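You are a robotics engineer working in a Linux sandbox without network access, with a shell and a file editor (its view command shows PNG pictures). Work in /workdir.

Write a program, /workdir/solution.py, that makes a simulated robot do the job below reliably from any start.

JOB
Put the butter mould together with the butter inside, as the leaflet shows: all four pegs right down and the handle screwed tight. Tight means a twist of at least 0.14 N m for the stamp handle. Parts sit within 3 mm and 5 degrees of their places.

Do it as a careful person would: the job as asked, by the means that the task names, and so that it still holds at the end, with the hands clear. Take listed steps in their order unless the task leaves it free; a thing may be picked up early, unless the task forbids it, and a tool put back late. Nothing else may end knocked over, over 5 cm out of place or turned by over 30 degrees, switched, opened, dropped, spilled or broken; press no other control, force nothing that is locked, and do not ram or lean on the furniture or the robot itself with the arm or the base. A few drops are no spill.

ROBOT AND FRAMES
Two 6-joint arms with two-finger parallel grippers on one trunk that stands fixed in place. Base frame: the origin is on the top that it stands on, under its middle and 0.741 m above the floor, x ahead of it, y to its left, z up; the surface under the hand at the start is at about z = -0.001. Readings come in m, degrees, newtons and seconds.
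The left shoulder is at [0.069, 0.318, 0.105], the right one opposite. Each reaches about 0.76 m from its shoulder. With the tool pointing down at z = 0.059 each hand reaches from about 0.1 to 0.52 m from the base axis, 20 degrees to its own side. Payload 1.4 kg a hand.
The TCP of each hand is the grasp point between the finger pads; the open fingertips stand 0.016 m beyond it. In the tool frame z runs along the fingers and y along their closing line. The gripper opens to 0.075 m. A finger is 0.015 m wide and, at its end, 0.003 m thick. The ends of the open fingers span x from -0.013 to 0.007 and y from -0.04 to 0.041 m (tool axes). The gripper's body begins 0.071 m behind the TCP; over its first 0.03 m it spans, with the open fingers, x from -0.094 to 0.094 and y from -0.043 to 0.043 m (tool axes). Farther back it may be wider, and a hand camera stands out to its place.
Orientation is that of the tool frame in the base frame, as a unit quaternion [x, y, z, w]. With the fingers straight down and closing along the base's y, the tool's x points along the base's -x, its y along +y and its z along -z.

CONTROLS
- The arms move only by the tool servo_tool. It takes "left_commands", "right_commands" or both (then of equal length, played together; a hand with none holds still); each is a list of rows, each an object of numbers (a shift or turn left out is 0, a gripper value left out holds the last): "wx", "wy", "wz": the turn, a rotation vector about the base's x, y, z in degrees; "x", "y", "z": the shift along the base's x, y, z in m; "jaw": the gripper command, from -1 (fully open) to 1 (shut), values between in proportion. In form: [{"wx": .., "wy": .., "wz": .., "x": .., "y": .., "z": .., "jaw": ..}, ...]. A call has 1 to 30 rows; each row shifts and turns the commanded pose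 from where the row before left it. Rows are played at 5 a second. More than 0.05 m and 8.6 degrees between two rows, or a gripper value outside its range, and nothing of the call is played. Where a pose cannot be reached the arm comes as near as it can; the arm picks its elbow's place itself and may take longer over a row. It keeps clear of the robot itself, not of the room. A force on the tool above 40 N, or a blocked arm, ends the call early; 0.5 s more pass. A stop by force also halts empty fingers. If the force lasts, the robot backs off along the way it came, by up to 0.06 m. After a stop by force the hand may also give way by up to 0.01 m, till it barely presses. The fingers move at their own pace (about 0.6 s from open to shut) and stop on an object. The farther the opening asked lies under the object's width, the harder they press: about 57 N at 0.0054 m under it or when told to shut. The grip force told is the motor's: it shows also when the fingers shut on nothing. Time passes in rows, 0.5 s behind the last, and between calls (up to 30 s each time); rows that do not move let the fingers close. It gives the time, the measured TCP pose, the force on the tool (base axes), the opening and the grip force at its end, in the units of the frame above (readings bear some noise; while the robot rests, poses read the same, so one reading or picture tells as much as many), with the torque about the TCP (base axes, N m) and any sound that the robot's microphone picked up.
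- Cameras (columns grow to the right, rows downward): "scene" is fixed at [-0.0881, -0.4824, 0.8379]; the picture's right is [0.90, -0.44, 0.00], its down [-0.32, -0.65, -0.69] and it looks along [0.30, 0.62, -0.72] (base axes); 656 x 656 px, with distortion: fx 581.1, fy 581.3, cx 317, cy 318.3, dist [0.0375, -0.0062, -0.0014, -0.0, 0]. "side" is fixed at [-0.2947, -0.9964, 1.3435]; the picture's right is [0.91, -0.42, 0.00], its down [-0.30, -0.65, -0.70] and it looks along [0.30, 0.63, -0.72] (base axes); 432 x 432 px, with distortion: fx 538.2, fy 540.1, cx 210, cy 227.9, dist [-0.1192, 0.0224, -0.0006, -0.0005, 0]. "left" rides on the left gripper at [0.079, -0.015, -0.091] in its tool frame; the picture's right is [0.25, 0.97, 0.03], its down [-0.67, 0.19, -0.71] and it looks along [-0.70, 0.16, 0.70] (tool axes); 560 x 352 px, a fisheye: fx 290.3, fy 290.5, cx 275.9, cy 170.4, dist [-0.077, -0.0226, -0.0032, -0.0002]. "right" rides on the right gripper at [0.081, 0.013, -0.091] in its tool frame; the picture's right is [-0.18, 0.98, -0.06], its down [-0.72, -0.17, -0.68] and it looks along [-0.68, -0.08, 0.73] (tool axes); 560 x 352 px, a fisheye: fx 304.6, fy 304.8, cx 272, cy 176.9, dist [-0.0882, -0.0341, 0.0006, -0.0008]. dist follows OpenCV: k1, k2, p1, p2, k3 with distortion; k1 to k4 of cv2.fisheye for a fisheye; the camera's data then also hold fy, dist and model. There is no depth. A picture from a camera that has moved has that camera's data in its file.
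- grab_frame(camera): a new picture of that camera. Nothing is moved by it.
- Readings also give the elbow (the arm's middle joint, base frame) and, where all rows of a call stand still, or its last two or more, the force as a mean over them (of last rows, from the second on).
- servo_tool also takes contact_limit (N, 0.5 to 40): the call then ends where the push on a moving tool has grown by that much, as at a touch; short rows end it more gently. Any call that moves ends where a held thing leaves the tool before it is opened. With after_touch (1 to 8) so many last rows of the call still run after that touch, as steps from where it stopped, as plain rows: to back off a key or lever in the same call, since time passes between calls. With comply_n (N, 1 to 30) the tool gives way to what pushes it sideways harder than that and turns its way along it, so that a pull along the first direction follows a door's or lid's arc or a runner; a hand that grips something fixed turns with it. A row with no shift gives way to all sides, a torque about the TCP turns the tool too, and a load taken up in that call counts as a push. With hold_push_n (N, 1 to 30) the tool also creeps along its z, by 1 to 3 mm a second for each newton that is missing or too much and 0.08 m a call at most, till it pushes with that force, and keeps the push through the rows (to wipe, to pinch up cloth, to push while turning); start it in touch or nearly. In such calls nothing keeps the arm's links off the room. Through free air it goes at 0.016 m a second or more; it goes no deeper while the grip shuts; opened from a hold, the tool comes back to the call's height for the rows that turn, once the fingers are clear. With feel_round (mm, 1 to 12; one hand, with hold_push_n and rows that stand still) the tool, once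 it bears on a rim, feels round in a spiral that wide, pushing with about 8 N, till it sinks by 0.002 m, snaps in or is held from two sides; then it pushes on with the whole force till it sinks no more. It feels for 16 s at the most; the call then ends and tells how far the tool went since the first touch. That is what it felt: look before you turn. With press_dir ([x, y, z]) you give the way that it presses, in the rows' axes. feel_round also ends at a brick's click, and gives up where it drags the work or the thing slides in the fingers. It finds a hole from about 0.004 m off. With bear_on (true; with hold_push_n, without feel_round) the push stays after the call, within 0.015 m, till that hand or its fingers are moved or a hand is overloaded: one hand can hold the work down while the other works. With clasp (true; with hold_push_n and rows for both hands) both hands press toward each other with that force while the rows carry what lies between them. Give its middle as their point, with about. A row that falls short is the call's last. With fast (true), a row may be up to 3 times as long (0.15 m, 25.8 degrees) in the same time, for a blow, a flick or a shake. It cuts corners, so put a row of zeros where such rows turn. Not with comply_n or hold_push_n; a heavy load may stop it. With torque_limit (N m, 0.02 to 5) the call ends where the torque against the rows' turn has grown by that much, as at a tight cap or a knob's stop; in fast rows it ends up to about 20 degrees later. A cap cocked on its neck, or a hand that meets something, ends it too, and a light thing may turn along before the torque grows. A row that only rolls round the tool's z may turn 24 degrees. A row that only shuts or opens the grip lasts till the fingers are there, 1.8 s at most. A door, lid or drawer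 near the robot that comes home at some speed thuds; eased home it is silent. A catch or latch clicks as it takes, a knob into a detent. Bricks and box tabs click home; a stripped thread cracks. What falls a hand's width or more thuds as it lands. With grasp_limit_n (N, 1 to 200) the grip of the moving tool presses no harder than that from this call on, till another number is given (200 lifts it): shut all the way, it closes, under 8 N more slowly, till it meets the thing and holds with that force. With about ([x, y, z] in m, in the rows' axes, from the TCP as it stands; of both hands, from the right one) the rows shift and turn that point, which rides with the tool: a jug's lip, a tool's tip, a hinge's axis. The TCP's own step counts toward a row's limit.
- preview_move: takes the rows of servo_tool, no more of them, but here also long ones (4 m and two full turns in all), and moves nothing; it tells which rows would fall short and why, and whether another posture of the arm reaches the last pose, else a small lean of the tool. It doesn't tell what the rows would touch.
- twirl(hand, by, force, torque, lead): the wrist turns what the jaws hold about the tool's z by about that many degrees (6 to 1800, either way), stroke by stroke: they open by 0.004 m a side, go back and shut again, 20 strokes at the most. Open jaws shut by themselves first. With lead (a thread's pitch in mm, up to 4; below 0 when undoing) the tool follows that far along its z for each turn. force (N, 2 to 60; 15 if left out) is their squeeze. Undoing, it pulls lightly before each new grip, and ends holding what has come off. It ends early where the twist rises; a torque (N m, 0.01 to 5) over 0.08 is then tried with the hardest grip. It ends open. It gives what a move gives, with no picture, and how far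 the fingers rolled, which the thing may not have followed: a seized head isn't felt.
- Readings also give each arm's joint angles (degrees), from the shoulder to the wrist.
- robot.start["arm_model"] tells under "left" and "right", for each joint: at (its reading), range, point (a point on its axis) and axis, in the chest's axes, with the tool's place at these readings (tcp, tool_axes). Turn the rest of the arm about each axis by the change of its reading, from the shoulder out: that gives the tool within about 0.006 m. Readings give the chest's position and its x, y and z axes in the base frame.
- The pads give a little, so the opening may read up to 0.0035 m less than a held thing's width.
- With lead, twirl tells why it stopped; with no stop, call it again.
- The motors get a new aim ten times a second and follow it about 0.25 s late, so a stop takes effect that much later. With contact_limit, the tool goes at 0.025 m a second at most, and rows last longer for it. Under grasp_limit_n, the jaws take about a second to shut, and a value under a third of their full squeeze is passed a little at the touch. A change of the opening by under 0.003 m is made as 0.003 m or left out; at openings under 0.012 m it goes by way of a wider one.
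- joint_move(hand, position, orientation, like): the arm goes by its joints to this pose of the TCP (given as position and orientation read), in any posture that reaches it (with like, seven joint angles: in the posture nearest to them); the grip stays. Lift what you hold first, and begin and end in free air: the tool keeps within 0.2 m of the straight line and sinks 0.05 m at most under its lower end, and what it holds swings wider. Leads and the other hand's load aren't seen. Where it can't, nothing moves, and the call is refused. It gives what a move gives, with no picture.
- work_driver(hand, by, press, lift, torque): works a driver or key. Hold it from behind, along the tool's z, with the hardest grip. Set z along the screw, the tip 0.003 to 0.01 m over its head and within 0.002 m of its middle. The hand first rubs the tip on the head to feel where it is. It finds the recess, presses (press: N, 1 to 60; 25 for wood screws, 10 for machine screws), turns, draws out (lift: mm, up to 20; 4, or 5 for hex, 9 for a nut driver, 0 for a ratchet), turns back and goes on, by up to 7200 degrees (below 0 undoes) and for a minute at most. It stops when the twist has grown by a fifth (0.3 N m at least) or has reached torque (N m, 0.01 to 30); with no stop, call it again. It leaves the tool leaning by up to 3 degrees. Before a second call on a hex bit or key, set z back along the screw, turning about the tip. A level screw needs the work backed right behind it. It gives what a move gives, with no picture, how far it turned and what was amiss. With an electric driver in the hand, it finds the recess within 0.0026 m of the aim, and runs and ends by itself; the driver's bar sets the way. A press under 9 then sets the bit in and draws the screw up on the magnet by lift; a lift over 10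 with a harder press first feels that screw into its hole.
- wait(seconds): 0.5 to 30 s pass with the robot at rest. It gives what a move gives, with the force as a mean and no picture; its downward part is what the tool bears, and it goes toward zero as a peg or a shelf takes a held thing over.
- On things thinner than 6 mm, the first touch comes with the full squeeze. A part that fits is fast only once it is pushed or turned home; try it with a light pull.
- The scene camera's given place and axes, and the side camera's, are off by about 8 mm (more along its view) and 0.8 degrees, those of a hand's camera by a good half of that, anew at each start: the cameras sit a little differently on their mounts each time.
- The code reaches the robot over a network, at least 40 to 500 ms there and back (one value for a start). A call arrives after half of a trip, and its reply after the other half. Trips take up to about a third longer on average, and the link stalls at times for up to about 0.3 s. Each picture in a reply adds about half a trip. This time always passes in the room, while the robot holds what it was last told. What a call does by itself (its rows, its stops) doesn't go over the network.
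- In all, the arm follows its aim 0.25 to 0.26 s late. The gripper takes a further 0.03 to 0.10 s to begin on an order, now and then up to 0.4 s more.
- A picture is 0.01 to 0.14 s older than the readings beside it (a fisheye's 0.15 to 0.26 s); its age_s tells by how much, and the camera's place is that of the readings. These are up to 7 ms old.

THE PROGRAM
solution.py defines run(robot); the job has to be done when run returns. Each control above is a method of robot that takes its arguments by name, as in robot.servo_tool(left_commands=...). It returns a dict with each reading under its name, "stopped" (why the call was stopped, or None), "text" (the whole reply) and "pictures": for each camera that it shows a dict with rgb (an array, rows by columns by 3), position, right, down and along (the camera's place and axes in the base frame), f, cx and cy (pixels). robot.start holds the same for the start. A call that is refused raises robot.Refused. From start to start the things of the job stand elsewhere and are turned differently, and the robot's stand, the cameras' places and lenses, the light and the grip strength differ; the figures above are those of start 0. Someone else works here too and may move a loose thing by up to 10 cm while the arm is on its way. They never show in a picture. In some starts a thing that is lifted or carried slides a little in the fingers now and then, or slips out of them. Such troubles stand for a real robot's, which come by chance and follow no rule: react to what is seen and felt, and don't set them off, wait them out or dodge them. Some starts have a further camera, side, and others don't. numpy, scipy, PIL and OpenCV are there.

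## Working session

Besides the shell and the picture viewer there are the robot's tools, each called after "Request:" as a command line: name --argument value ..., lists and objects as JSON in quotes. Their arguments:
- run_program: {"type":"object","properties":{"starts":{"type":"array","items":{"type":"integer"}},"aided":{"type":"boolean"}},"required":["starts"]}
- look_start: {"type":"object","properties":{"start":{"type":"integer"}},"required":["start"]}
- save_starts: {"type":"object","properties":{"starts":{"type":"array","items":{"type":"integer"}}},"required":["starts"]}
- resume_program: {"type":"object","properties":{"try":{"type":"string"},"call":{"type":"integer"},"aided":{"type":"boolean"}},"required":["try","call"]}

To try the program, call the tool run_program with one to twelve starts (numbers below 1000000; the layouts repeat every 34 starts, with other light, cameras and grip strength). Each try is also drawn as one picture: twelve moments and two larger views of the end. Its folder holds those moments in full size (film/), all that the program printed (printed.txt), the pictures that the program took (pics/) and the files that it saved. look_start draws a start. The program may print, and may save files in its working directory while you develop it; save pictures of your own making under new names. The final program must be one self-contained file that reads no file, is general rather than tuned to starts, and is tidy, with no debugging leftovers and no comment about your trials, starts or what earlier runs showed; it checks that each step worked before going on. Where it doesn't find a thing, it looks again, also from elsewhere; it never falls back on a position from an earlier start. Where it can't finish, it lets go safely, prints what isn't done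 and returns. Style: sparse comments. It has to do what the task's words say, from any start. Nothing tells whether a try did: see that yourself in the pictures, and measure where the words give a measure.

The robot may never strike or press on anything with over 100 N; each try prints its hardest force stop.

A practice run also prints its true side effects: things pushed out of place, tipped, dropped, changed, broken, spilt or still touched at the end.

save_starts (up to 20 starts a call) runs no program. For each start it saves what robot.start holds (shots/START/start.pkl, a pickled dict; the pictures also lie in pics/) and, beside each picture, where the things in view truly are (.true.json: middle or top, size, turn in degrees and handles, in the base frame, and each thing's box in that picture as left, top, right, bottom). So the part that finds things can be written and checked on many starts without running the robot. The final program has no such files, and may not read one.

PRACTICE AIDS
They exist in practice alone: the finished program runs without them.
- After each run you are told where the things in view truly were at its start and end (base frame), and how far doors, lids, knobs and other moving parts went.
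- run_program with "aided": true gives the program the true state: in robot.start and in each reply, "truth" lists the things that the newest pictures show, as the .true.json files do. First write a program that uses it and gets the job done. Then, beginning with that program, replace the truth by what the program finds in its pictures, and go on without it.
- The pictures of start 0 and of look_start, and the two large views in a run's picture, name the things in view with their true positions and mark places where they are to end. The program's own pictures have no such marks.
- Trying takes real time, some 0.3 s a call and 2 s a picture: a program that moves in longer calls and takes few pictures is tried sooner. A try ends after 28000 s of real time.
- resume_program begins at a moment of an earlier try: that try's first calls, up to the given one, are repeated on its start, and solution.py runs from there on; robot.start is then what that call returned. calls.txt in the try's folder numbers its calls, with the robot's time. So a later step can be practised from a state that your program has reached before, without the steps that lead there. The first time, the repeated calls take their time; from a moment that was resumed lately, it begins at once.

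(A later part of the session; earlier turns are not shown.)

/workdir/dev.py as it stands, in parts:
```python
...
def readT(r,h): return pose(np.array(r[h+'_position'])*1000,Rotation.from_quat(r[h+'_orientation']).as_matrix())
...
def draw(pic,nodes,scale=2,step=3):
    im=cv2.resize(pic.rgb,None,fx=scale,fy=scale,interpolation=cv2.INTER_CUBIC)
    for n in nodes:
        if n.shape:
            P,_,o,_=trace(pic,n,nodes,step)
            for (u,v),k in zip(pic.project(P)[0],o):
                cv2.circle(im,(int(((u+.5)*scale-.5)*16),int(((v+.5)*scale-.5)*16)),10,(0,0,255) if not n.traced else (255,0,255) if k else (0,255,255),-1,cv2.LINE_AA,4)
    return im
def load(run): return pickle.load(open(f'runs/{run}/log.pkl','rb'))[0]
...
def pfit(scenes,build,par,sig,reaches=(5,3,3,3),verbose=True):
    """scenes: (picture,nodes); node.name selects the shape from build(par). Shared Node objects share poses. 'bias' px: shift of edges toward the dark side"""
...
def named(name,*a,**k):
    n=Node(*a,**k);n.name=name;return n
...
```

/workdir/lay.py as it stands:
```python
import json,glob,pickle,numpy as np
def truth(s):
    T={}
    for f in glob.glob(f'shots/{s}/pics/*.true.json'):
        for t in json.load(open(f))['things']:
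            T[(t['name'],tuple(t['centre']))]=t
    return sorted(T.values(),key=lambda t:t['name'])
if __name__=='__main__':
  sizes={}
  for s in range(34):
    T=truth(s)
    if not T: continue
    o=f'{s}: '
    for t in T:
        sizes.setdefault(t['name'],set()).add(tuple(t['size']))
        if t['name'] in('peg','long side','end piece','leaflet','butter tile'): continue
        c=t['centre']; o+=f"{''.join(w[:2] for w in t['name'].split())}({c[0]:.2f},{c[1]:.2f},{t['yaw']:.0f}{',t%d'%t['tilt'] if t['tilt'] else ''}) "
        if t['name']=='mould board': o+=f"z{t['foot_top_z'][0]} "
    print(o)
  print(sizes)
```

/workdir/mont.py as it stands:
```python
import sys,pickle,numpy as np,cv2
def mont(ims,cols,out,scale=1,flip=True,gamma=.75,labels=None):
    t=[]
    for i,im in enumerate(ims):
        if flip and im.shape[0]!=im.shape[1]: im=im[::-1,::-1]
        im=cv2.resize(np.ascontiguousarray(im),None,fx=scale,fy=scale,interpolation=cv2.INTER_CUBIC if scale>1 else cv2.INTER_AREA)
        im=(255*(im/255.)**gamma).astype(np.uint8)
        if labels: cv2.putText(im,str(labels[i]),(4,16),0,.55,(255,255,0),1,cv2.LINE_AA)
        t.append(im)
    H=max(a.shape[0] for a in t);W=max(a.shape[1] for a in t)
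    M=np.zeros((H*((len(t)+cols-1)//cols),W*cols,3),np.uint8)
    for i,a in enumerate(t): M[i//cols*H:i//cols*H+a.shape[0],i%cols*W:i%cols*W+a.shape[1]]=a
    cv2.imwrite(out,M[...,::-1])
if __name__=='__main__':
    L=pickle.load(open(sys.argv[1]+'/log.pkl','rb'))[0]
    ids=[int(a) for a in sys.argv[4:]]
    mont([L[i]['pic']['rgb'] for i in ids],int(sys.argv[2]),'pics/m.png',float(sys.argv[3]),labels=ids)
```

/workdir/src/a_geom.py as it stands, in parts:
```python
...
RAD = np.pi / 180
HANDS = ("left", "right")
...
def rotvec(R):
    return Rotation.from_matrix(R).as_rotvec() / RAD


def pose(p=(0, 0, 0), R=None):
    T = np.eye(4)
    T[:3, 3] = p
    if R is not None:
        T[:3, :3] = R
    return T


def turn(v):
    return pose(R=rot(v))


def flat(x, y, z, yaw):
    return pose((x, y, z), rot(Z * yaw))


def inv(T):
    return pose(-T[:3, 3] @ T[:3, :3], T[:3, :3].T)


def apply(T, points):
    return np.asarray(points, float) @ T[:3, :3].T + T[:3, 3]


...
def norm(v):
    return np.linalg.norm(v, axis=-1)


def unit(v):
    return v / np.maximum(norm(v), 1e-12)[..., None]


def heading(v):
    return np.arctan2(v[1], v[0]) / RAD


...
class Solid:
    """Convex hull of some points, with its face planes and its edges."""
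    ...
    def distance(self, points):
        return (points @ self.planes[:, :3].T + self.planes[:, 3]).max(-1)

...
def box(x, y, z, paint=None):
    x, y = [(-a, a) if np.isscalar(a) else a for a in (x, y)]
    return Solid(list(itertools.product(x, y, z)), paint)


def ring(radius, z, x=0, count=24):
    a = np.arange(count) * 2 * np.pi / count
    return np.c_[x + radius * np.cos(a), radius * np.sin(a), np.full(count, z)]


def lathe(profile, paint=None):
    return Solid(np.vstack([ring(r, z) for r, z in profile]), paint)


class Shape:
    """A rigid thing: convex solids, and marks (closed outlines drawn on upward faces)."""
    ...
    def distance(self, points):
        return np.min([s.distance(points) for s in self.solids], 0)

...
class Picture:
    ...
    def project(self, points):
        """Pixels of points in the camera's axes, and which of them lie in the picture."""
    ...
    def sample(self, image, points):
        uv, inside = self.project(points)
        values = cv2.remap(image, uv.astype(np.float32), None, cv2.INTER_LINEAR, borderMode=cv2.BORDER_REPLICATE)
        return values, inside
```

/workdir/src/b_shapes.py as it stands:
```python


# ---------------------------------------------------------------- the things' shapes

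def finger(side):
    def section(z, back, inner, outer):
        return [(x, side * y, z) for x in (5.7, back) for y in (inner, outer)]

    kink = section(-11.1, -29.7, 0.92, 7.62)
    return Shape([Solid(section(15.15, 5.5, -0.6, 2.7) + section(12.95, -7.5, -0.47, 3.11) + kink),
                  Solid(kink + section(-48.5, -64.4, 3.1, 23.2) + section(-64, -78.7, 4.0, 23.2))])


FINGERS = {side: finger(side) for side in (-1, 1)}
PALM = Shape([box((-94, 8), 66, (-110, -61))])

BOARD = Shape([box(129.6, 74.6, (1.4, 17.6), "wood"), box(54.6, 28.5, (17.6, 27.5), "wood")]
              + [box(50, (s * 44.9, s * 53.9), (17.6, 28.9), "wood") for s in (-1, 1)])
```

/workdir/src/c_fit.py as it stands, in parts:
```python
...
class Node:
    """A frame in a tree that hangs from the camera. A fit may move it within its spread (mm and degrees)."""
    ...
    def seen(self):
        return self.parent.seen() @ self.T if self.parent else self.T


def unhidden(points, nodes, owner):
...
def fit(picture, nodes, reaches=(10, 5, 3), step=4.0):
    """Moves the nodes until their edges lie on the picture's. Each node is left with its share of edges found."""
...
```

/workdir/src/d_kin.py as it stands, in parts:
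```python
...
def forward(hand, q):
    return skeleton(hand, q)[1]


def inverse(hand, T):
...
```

View /workdir/pics/m.png

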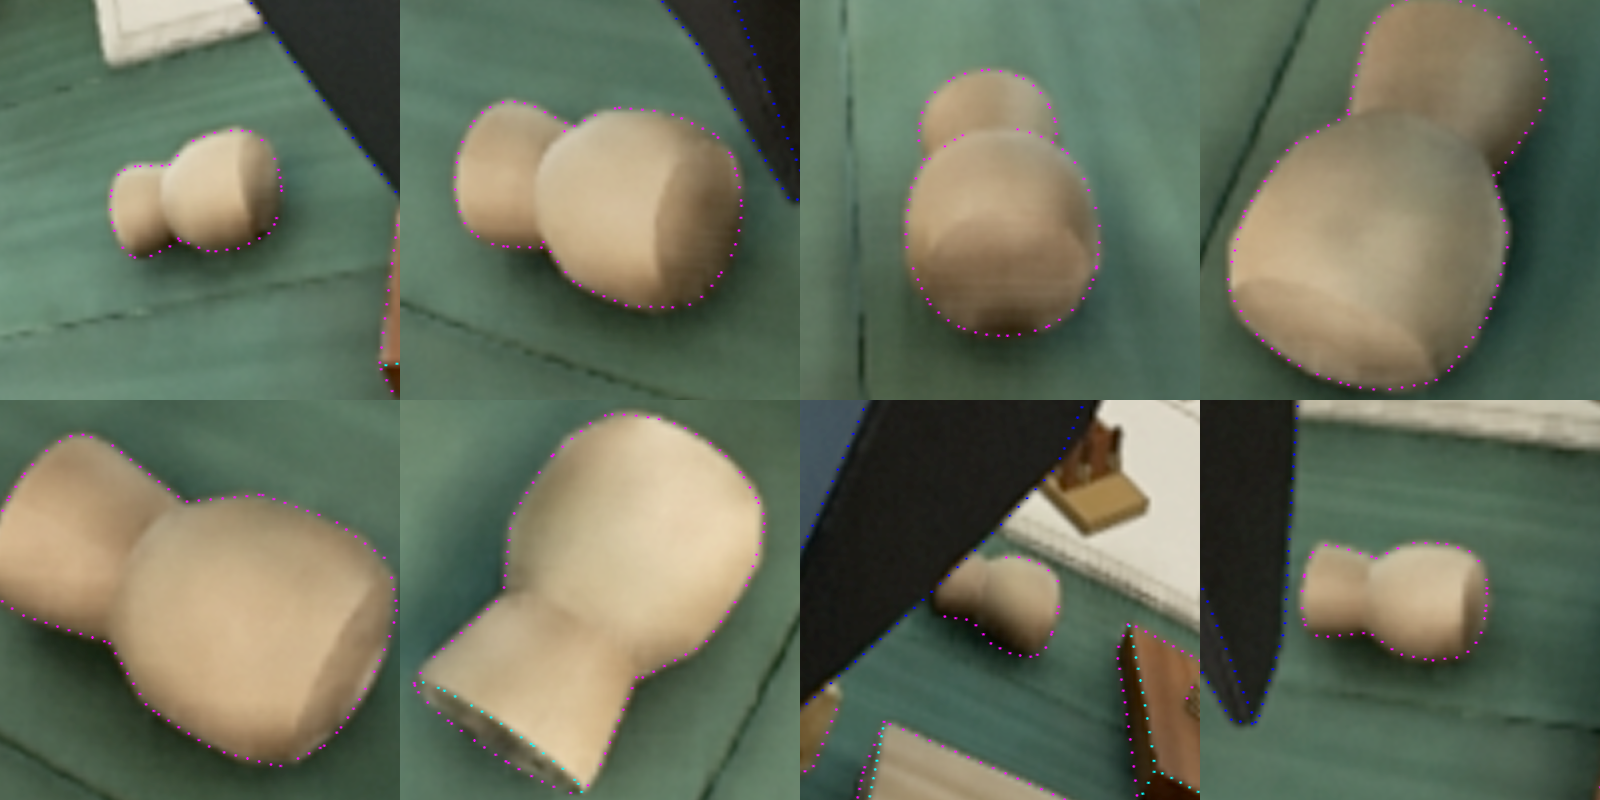

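```bash
cd /workdir && cat > t11.py <<'EOF'
from dev import *
for run in ('008_start9','008_start26'):
    O=pickle.load(open(f'runs/{run}/log.pkl','rb'));h='left';E=[];Tq=[];F=[]
    for tag,qc,r in O:
        T=readT(r,h);q=inverse(h,T)
        J=np.array([np.r_[(forward(h,q+d*.01)[:3,3]-T[:3,3])/1000,rotvec(forward(h,q+d*.01)[:3,:3]@T[:3,:3].T)*RAD]/(.01*RAD) for d in np.eye(6)])
        w=np.r_[r[h+'_force'],r[h+'_torque']];F.append(w);Tq.append(J@w);E.append(qc-q)
    E=np.array(E);Tq=np.array(Tq);print(np.std(F,0),np.mean(F,0))
    for i in range(6):
        p=np.polyfit(E[:,i],Tq[:,i],1);print(i,'Nm/deg %.3f Nm/rad %.1f off %.2f res %.3f corr %.2f'%(p[0],p[0]/RAD,p[1],np.std(Tq[:,i]-np.polyval(p,E[:,i])),np.corrcoef(E[:,i],Tq[:,i])[0,1]))
L=load('006_start18');print(L[3]['r']['text'])
S=[pickle.load(open(f'shots/{s}/start.pkl','rb')) for s in (0,5,13,20,27,33)]
mont([s['pictures']['side']['rgb'] for s in S],3,'pics/m.png',1.4)
for s in S: print(s['pictures']['scene']['position'],s['pictures']['side']['position'])
EOF
python3 t11.py
```

```text
[2.38 0.87 1.84 0.03 0.05 0.03] [ 0.35 -0.14  0.08 -0.01  0.    0.  ]
0 Nm/deg -0.321 Nm/rad -18.4 off -0.02 res 0.161 corr -0.46
1 Nm/deg 0.095 Nm/rad 5.5 off -0.00 res 0.356 corr 0.18
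2 Nm/deg -0.953 Nm/rad -54.6 off 0.01 res 0.469 corr -0.86
3 Nm/deg 0.275 Nm/rad 15.7 off -0.04 res 0.448 corr 0.58
4 Nm/deg 0.004 Nm/rad 0.2 off -0.02 res 0.118 corr 0.01
5 Nm/deg -0.074 Nm/rad -4.2 off 0.02 res 0.046 corr -0.59
[2.42 0.95 1.57 0.03 0.04 0.04] [ 0.46 -0.17  0.14 -0.01  0.01  0.  ]
0 Nm/deg -0.391 Nm/rad -22.4 off -0.05 res 0.154 corr -0.66
1 Nm/deg 0.104 Nm/rad 6.0 off -0.01 res 0.304 corr 0.25
2 Nm/deg -0.966 Nm/rad -55.3 off -0.06 res 0.469 corr -0.84
3 Nm/deg 0.310 Nm/rad 17.7 off -0.08 res 0.483 corr 0.54
4 Nm/deg 0.056 Nm/rad 3.2 off -0.04 res 0.132 corr 0.15
5 Nm/deg -0.097 Nm/rad -5.5 off 0.02 res 0.046 corr -0.72
clock: 10.9
left_position: [0.2889, 0.1503, 0.0784]
left_orientation: [0.673, 0.721, 0.109, -0.122]
left_force: [-3.0, 3.5, -0.5]
left_mean force: [-2.3, 3.3, -1.19]
left_torque: [-0.06, -0.01, -0.03]
left_width: 0.075
left_grasp_force: 0.0
left_joint angles: [45.9, 20.8, 0.0, 96.3, 77.7, 101.6, -38.6]
left_elbow: [0.139, 0.2179, 0.3521]
right_position: [0.3974, -0.2938, 0.1247]
right_orientation: [0.003, 1.0, 0.006, -0.006]
right_force: [0.8, 0.1, -0.8]
right_mean force: [-0.13, 0.04, 0.08]
right_torque: [-0.04, 0.01, 0.01]
right_width: 0.075
right_grasp_force: 0.2
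right_joint angles: [0.6, 25.3, 0.0, 73.8, 81.6, 89.3, 0.9]
right_elbow: [0.1929, -0.2989, 0.344]
left joints allow a turn about the tool's z of: [80.0, -160.0]
chest position: [0.0001, 0.0001, 0.105]
chest axes: [[1.0, 0.0, 0.0], [0.0, 1.0, 0.0], [0.0, 0.0, 1.0]]
[-0.09 -0.48  0.84] [-0.29 -1.    1.34]
[ 0.86 -0.21  0.89] [-0.14 -0.82  1.23]
[0.74 1.39 0.81] [-0.46  0.2   1.24]
[-0.14 -0.32  0.85] [0.88 0.14 0.85]
[-0.25  0.94  1.38] [ 0.96 -0.37  0.73]
[ 1.12 -0.2   0.79] [1.28 0.76 1.01]
```

View /workdir/pics/m.png

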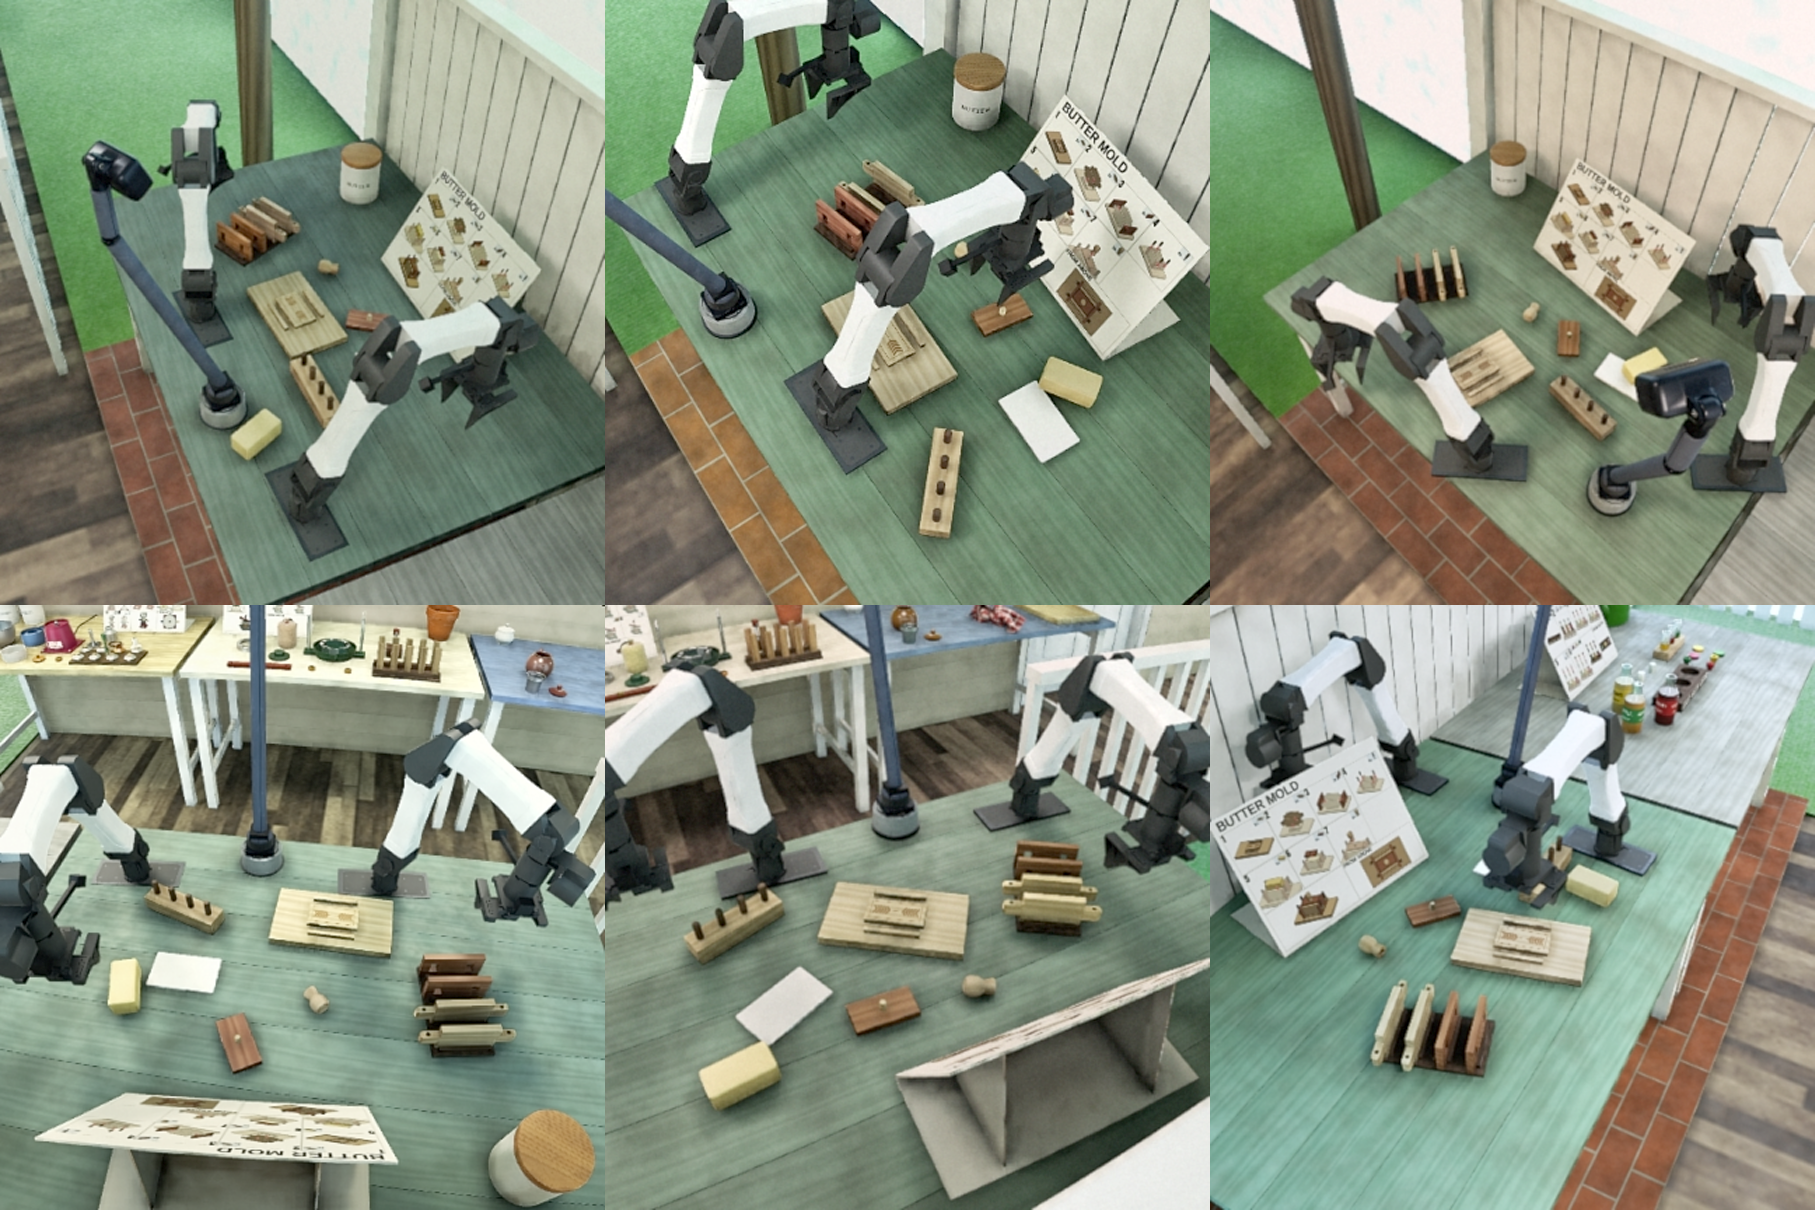

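```bash
cd /workdir && cat > src/b_shapes.py <<'EOF'


# ---------------------------------------------------------------- the things' shapes

def finger(side):
    def section(z, back, inner, outer):
        return [(x, side * y, z) for x in (5.7, back) for y in (inner, outer)]

    kink = section(-11.1, -29.7, 0.92, 7.62)
    return Shape([Solid(section(15.15, 5.5, -0.6, 2.7) + section(12.95, -7.5, -0.47, 3.11) + kink),
                  Solid(kink + section(-48.5, -64.4, 3.1, 23.2) + section(-64, -78.7, 4.0, 23.2))])


def tenon(side):
    return Solid([(side * x, y, z) for x, cut in ((55, 0), (84.3, 0), (89, 2.3))
                  for y in (cut - 6.9, 6.9 - cut) for z in (20.2 + cut, 43.9 - cut)], "wood")


def pat(x, y, z, r):
    corner = unit(np.array([v for v in itertools.product((0, 1.0), repeat=3) if max(v)])) * r + (x - r, y - r, z - r)
    return Solid(np.vstack([corner * s + Z * z for s in itertools.product(SIGNS, repeat=3)]), "butter")


SIGNS = (-1, 1)
FINGERS = {side: finger(side) for side in SIGNS}
PALM = Shape([box((-94, 8), 66, (-110, -61))])
SLOTS = (("end piece", -78, 6), ("end piece", -26, 6), ("long side", 26, 7), ("long side", 78, 7))
SHAPES = {
    "board": Shape([box(129.6, 74.6, (1.4, 17.6), "wood"), box(54.6, 28.5, (17.6, 27.5), "wood")]
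                   + [box(50, (s * 44.9, s * 53.9), (17.6, 28.9), "wood") for s in SIGNS]),
    "rack": Shape([box(60, 99.5, (1, 9.8), "dark")]
                  + [box(49.7, (y + s * (t + 0.2), y + s * (t + 8)), (9.8, 21.5), "dark")
                     for _, y, t in SLOTS for s in SIGNS]),
    "peg holder": Shape([box(90, 25, (1, 35.7), "wood")]),
    "long side": Shape([box(55, 6.9, (0.2, 63.8), "wood"), tenon(1), tenon(-1)],
                       [ring(3.7, 43.9, s * 75.6) for s in SIGNS]),
    "end piece": Shape([box(62, 6, z, "red") for z in ((0.2, 19.3), (45, 64))]
                       + [box(x, 6, (19.3, 45), "red") for x in (28.7, (44.3, 62), (-62, -44.3))]),
    "peg": Shape([lathe([(6.9, 30), (6.9, 64.9), (4.9, 68)], "dark"), lathe([(2.5, 0), (3.5, 4), (3.5, 30)], "dark")]),
    "butter": Shape([pat(51.9, 26, 22, 5.5)]),
    "stamp": Shape([box(53.5, 27.8, (0.5, 14.7), "red"), lathe([(5.9, 14.7), (5.9, 27.3), (4.5, 31.8)], "wood")]),
    "handle": Shape([lathe([(13.9, 0), (13.8, 3), (10.9, 17.6)], "wood"),
                     lathe([(10.9, 17.6), (16.3, 27.7), (17.1, 37.3), (15.1, 46), (9, 50.4)], "wood")]),
    "tile": Shape([box(70, 42, (1, 8), "white")]),
    "leaflet": Shape([Solid([(x, y, z) for x in (-210, 210) for y, z in ((-96, 2), (-90, 2), (40, 265), (44, 263))], "white")]),
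    "jar": Shape([lathe([(55, 0), (55, 120)], "white"), lathe([(57, 120), (57, 139)], "wood")]),
}
EOF
cat >> dev.py <<'EOF'
NAMES={'mould board':'board','slotted holder':'rack','butter block':'butter','butter stamp':'stamp','stamp handle':'handle','butter tile':'tile','stoneware jar':'jar'}
def shot(s): return pickle.load(open(f'/workdir/shots/{s}/start.pkl','rb'))
EOF
cat > t12.py <<'EOF'
from dev import *
from lay import truth
par=dict(w=210,y0=-96,z0=2,y1=40,z1=265,jr=55,jz=120,lr=57,lz=139)
def build(p):
    globals().update(p)
    return dict(leaflet=Shape([Solid([(x, y, z) for x in (-w, w) for y, z in ((y0, z0), (y0+3, z0), (y1, z1), (y1+3, z1-1.5))])]),jar=Shape([lathe([(jr,0),(jr,jz)]),lathe([(lr,jz),(lr,lz)])]))
S=build(par);sc=[]
for s in (0,5,13,20,27,33,2,3,4,7,8,9,14,30,31):
  st=shot(s)
  for c in('scene','side'):
    p=Picture(st['pictures'][c]);cam=Node(None,pose(),spread=(8,.8));w=Node(cam,inv(p.pose));ns=[cam,w];ex=[]
    for t in truth(s):
        n=NAMES.get(t['name'],t['name']);T=flat(t['centre'][0]*1000,t['centre'][1]*1000,t['foot_top_z'][0]*1000,t['yaw'])
        if n in('leaflet','jar'): ex.append(named(n,w,T,S[n]))
        elif n in SHAPES and not t['tilt']: ns.append(Node(w,T,SHAPES[n]))
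        if n=='leaflet' and c=='side': print(s,t['centre'],t['yaw'],heading(t['centre']))
    fit(p,ns,(20,12,6,3));sc.append((p,ns+ex))
pfit(sc,build,par,dict(y1=30,y0=10,z0=10),(20,15,10,6,4,3))
ims=[]
for i in (0,1,3,7,9,11):
    p,ns=sc[i];w=ns[1]
    ims.append(draw(p,ns+[Node(w,pose(),Shape([lathe([(55,0),(55,35),(30,75)]),Solid(np.vstack([ring(18,60),ring(18,600,-110)]))]),traced=False)],scale=640/p.rgb.shape[0]))
mont(ims,3,'pics/m.png')
EOF
python3 t12.py
```

```text
0 [0.652, 0.075, 0.132] -93.0 6.561930993706462
5 [0.652, -0.296, 0.128] -96.0 -24.417465748779485
13 [0.654, -0.011, 0.124] -137.0 -0.9635996211596677
20 [0.695, 0.034, 0.131] -89.0 2.800726141806625
33 [0.499, -0.166, 0.123] 172.0 -18.400495562184044
2 [0.705, 0.269, 0.128] -96.0 20.884868015823976
3 [0.651, 0.049, 0.129] -93.0 4.304468960507983
8 [0.707, -0.03, 0.131] -84.0 -2.4297635967170277
reach 20 n 27781 share 0.75 rms 1.60 bias 0.44
reach 15 n 27731 share 0.73 rms 1.15 bias 0.22
reach 10 n 27764 share 0.70 rms 0.77 bias -0.01
reach 6 n 27780 share 0.65 rms 0.58 bias -0.07
reach 4 n 27803 share 0.65 rms 0.43 bias 0.02
reach 3 n 27818 share 0.63 rms 0.42 bias 0.02
w=209.81(0.14), y0=-95.75(0.13), z0=3.60(0.27), y1=46.45(0.24), z1=271.18(0.30), jr=55.48(0.49), jz=121.53(1.17), lr=57.22(0.69), lz=136.54(0.91)
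```

View /workdir/pics/m.png

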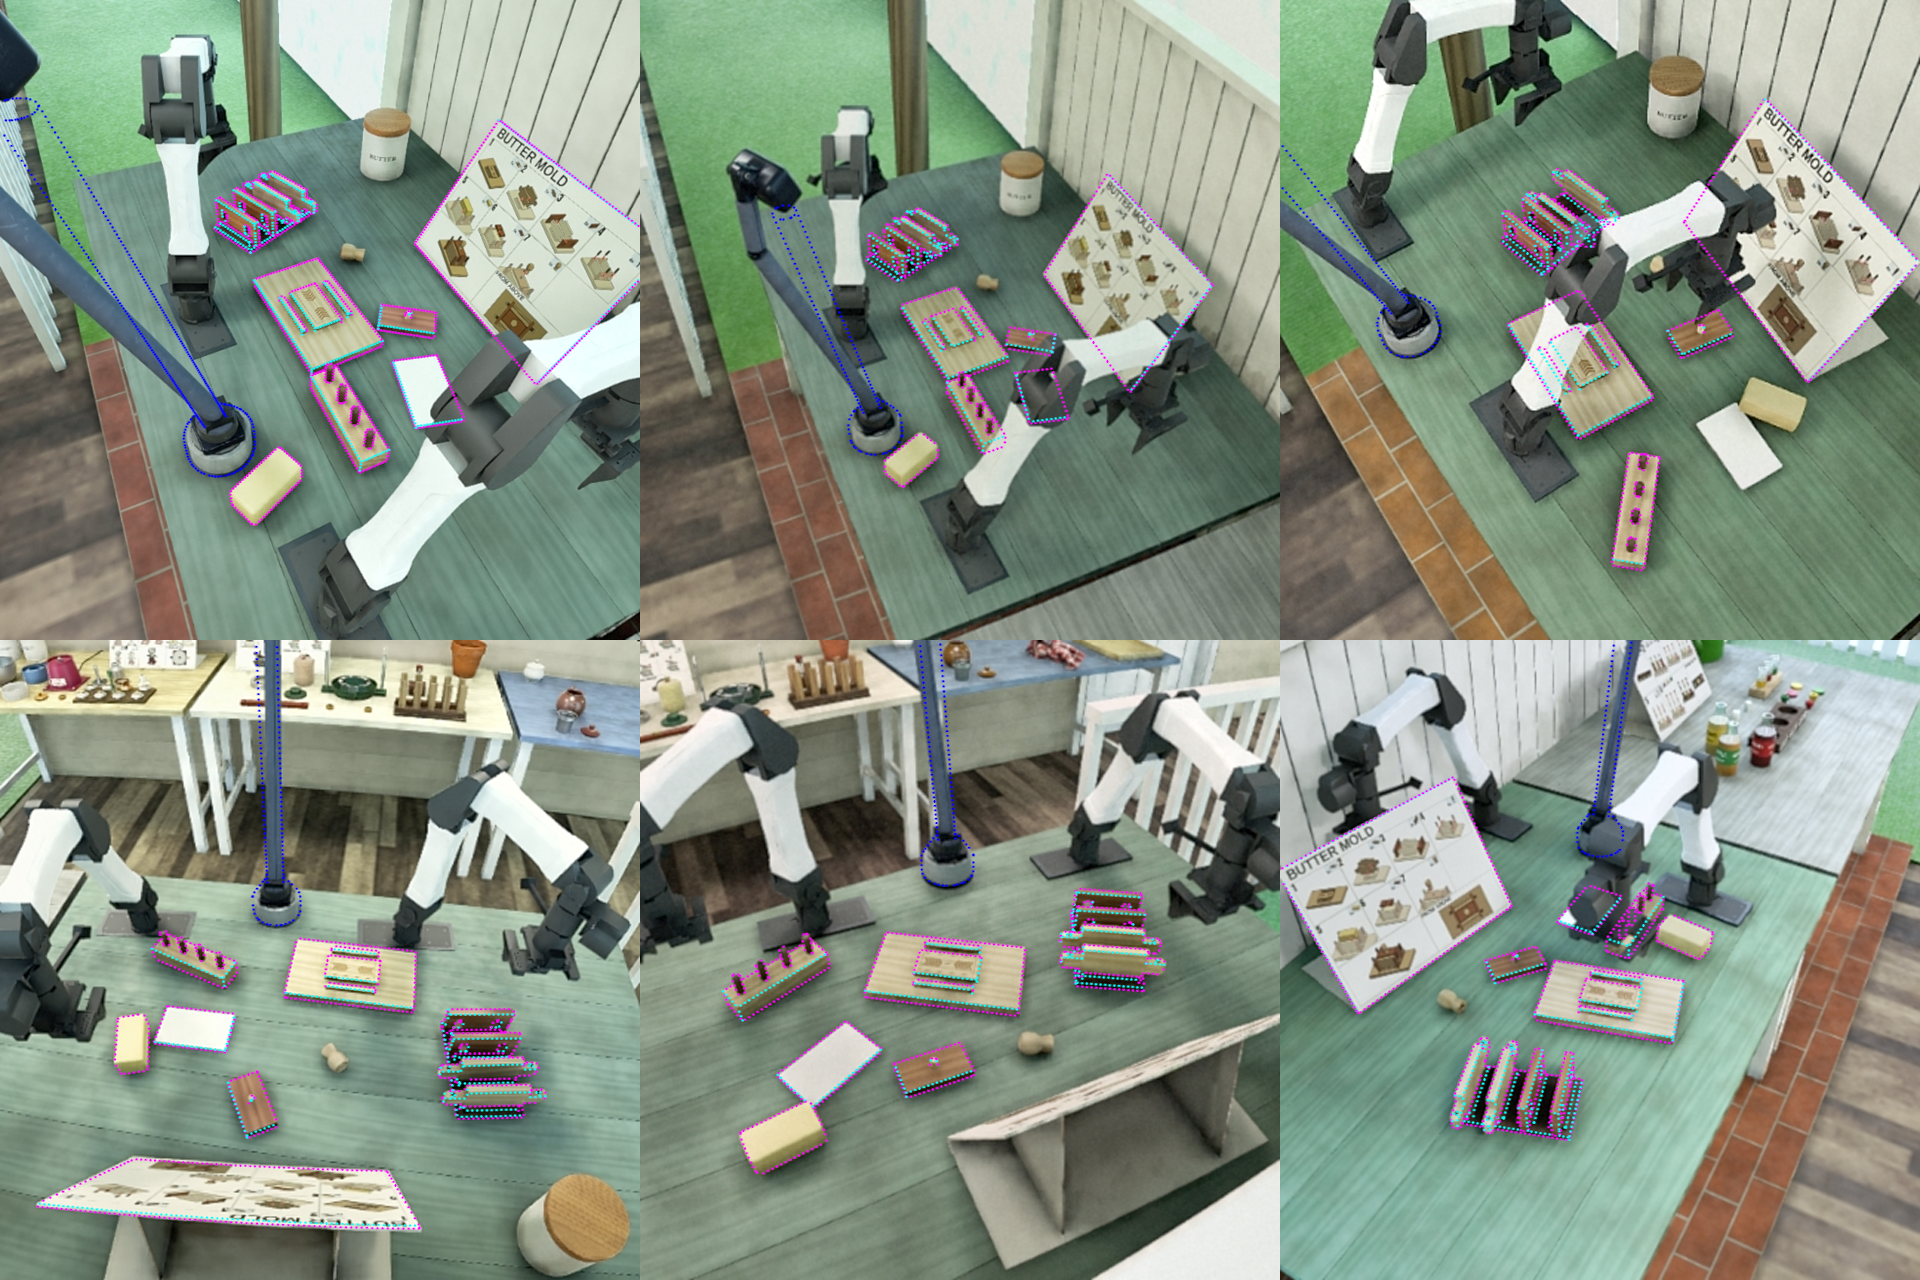

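```bash
cd /workdir && cat > t13.py <<'EOF'
from dev import *
from lay import truth
ims=[]
for s in range(34):
  st=shot(s)
  for c in('scene','side'):
    p=Picture(st['pictures'][c])
    for h in HANDS:
        T=readT(st,h);P=apply(inv(p.pose),apply(T,[-20,0,-110]));uv,ok=p.project(P)
        if ok and norm(P)/p.f<1.45 and (uv>70).all() and (uv<p.rgb.shape[0]-70).all():
            d=unit(apply(inv(T),p.pose[:3,3]));ims.append((norm(P)/p.f,s,c,h,d))
for i in ims: print(i)
out=[]
for _,s,c,h,d in sorted(ims,key=lambda i:i[0]+abs(i[4][2]))[:8]:
    st=shot(s);p=Picture(st['pictures'][c]);cam=Node(None,pose(),spread=(8,.8));w=Node(cam,inv(p.pose));ns=[cam,w]
    for t in truth(s):
        n=NAMES.get(t['name'],t['name']);T=flat(t['centre'][0]*1000,t['centre'][1]*1000,t['foot_top_z'][0]*1000,t['yaw'])
        if n in SHAPES and not t['tilt']: ns.append(Node(w,T,SHAPES[n]))
    if len(ns)>2: fit(p,ns,(20,12,6,3))
    T=readT(st,h);tool=Node(w,T);cp=(inv(T)@Picture(st['pictures'][h]).pose)[:3,3]
    ns=[Node(tool,pose(Y*k*37.5),FINGERS[k]) for k in SIGNS]+[Node(tool,pose(),Shape([box((-94,8),66,(-110,-61))])),Node(tool,pose(-44*X),Shape([lathe([(35,-110),(35,-200)])])),Node(tool,pose(cp),Shape([box(15,15,(-15,15))]))]
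    k=_*1.5;im=cv2.copyMakeBorder(draw(p,ns,scale=k,step=4),300,300,300,300,0);u,v=(p.project(apply(tool.seen(),[-20,0,-110]))[0]*k+300).astype(int)
    out.append(im[v-225:v+225,u-225:u+225])
mont(out,4,'pics/m.png',gamma=.55)
EOF
python3 t13.py | wc -l
```

```text
11
```

View /workdir/pics/m.png

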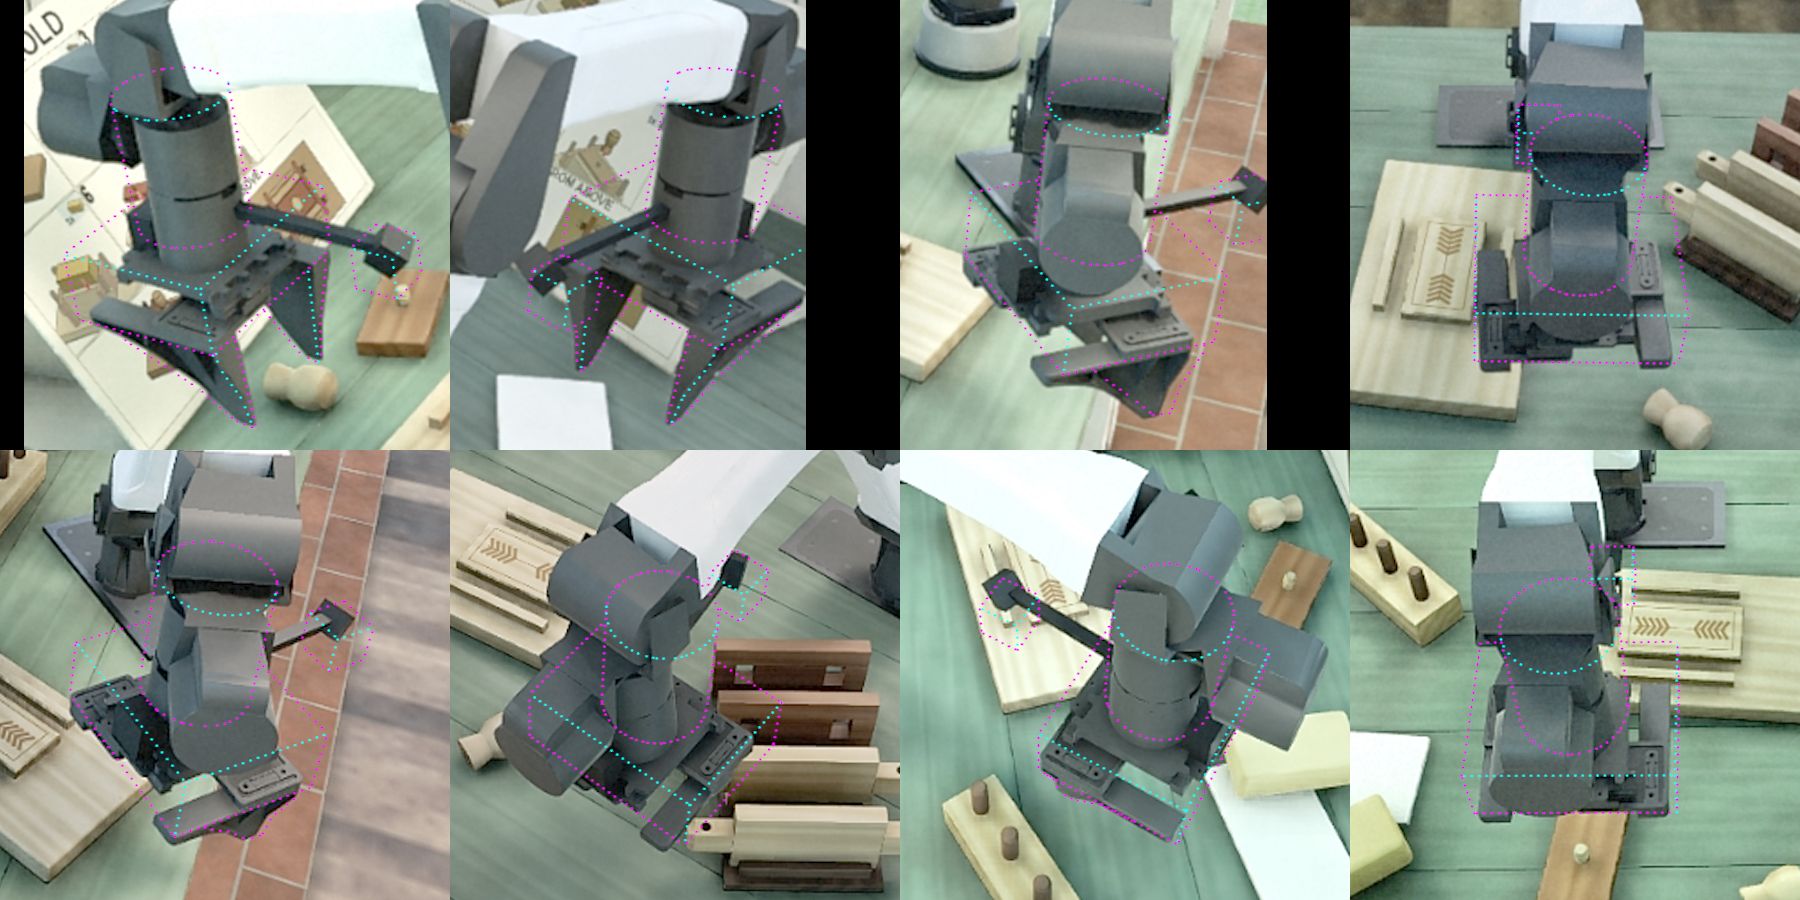

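```bash
cd /workdir && sed -i 's/((-96, 2), (-90, 2), (40, 265), (44, 263))\], "white")\]),/((-96, 3), (-93, 3), (46, 271), (49, 270))],\n                            "white")]),/' src/b_shapes.py && cat >> dev.py <<'EOF'
from lay import truth
def true_things(tr):
    out=[]
    for t in tr:
        n=NAMES.get(t['name'],t['name'])
        if n not in SHAPES: continue
        T=flat(t['centre'][0]*1000,t['centre'][1]*1000,t['foot_top_z'][0]*1000,t['yaw'])
        if n=='handle' and t['tilt']>45: T=flat(*np.array(t['centre'])*1000,t['yaw'])@turn(X*85)@pose(-Z*25.5)
        out.append((n,T,t['tilt']))
    return out
EOF
cat > t14.py <<'EOF'
from dev import *
D=[]
def gather(tag,p,ns,w,z):
    rec={}
    G=np.array([(x,y,z) for x in range(100,600,25) for y in range(-500,600,25)],float);P=apply(w.seen(),G)
    v,ok=p.sample(p.smooth,P[None]);ok=ok[0]&unhidden(P,ns,None);v=v[0][ok];v=v[(v[:,1]>1.08*v[:,0])&(v[:,1]>40)]
    if len(v)<10: return
    rec['table']=v
    for n in ns:
        if n.shape and n.traced and n.support>.6 and n.count>10:
            for so in n.shape.solids[:1+(n.shape is SHAPES['handle'])]:
                rng=np.random.default_rng(0);lo,hi=so.points.min(0),so.points.max(0);Q=rng.uniform(lo+1,hi-1,(200,3));Q=Q[so.distance(Q)<-1]
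                if n.shape is SHAPES['leaflet'] or not len(Q): continue
                P=apply(n.seen(),Q);v,ok=p.sample(p.smooth,P[None]);ok=ok[0]&unhidden(P,ns,n)
                rec.setdefault(n.name,np.zeros((0,3)));rec[n.name]=np.vstack([rec[n.name],v[0][ok]])
    D.append((tag,rec))
for s in range(34):
  st=shot(s);tt=true_things(truth(s))
  if not tt: continue
  for c in('scene','side'):
    p=Picture(st['pictures'][c]);cam=Node(None,pose(),spread=(8,.8));w=Node(cam,inv(p.pose))
    ns=[cam,w]+[named(n,w,T,SHAPES[n]) for n,T,t in tt];fit(p,ns,(20,12,6,3));gather((s,c),p,ns,w,-5)
pickle.dump(D,open('col.pkl','wb'))
EOF
python3 t14.py; cat > t15.py <<'EOF'
from dev import *
D=pickle.load(open('col.pkl','rb'))
C={'table':(0,200,0),'board':(255,160,0),'peg holder':(255,120,120),'long side':(180,130,0),'handle':(255,0,255),'end piece':(255,0,0),'stamp':(160,0,60),'peg':(0,0,255),'rack':(0,130,255),'butter':(255,255,0),'tile':(255,255,255),'jar':(160,160,160)}
im=np.zeros((1000,1600,3),np.uint8)
def ft(v):
    l=np.log(v+12);return np.c_[l[:,0]-l[:,1],l[:,1]-l[:,2],l[:,1]]
for tag,r in D:
    t=np.median(ft(r['table']),0)
    for k,v in r.items():
        if len(v)<10: continue
        f=ft(v)
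        for a in f[::max(1,len(f)//6)]:
            for j,b in enumerate((a-[-.25,.08,4.8],a-t)):
                cv2.circle(im,(int(j*800+100+b[0]*550),int(400-b[1]*550)),1,C[k],-1)
                cv2.circle(im,(int(j*800+100+b[0]*550),int(700-b[2]*170)),1,C[k],-1)
for i,(k,c) in enumerate(C.items()): cv2.putText(im,k,(10+i*125,15),0,.5,c)
cv2.imwrite('pics/m.png',im[...,::-1])
EOF
python3 t15.py
```

```text
(no output)
```

View /workdir/pics/m.png

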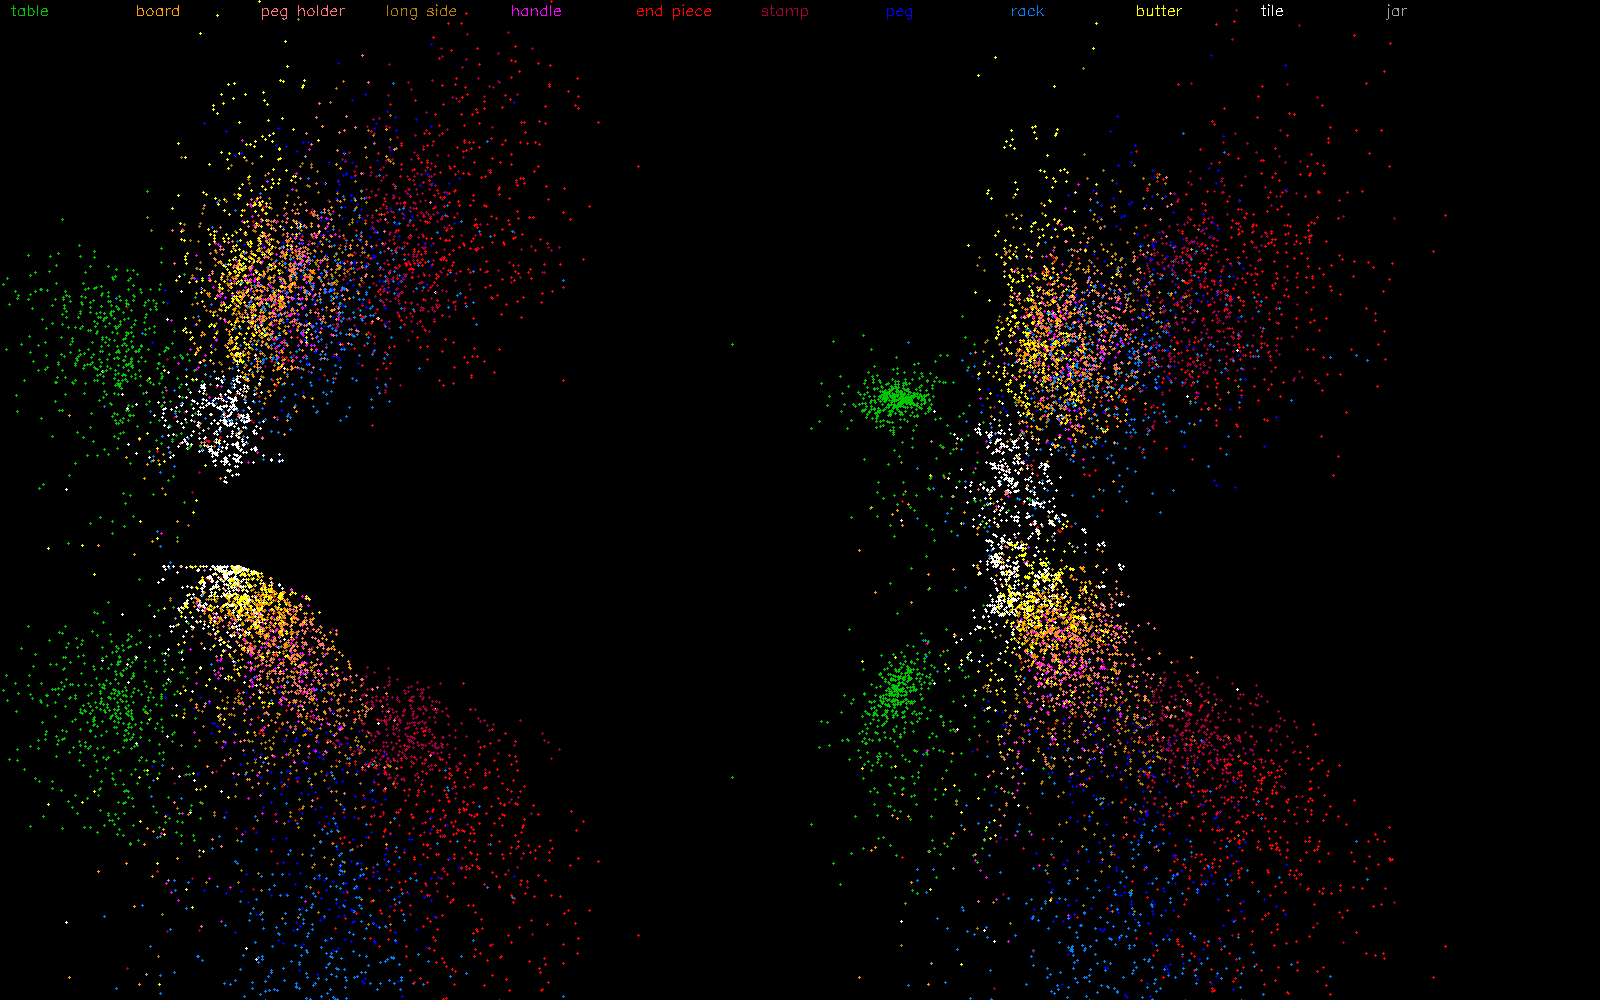

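Request:
save_starts --starts '[34,35,36,37,38,39,40,46,48,63,67,68,69,73,74,101,107,108,135,141]'

```text
shots/34: start.pkl, pics/000_scene.true.json, pics/000_right.true.json, pics/000_left.true.json, pics/000_side.true.json
shots/35: start.pkl, pics/000_scene.true.json, pics/000_right.true.json, pics/000_left.true.json, pics/000_side.true.json
shots/36: start.pkl, pics/000_scene.true.json, pics/000_right.true.json, pics/000_left.true.json, pics/000_side.true.json
shots/37: start.pkl, pics/000_scene.true.json, pics/000_right.true.json, pics/000_left.true.json, pics/000_side.true.json
shots/38: start.pkl, pics/000_scene.true.json, pics/000_right.true.json, pics/000_left.true.json, pics/000_side.true.json
shots/39: start.pkl, pics/000_scene.true.json, pics/000_right.true.json, pics/000_left.true.json, pics/000_side.true.json
shots/40: start.pkl, 
shots/46: start.pkl, pics/000_scene.true.json, pics/000_right.true.json, pics/000_left.true.json, pics/000_side.true.json
shots/48: start.pkl, pics/000_scene.true.json, pics/000_right.true.json, pics/000_left.true.json, pics/000_side.true.json
shots/63: start.pkl, pics/000_scene.true.json, pics/000_right.true.json, pics/000_left.true.json, pics/000_side.true.json
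shots/67: start.pkl, pics/000_scene.true.json, pics/000_right.true.json, pics/000_left.true.json, pics/000_side.true.json
shots/68: start.pkl, pics/000_scene.true.json, pics/000_right.true.json, pics/000_left.true.json, pics/000_side.true.json
shots/69: start.pkl, pics/000_scene.true.json, pics/000_right.true.json, pics/000_left.true.json, pics/000_side.true.json
shots/73: start.pkl, pics/000_scene.true.json, pics/000_right.true.json, pics/000_left.true.json, pics/000_side.true.json
shots/74: start.pkl, 
shots/101: start.pkl, pics/000_scene.true.json, pics/000_right.true.json, pics/000_left.true.json, pics/000_side.true.json
shots/107: start.pkl, pics/000_scene.true.json, pics/000_right.true.json, pics/000_left.true.json, pics/000_side.true.json
shots/108: start.pkl, 
shots/135: start.pkl, pics/000_scene.true.json, pics/000_right.true.json, pics/000_left.true.json, pics/000_side.true.json
shots/141: start.pkl, pics/000_scene.true.json, pics/000_right.true.json, pics/000_left.true.json, pics/000_side.true.json
```

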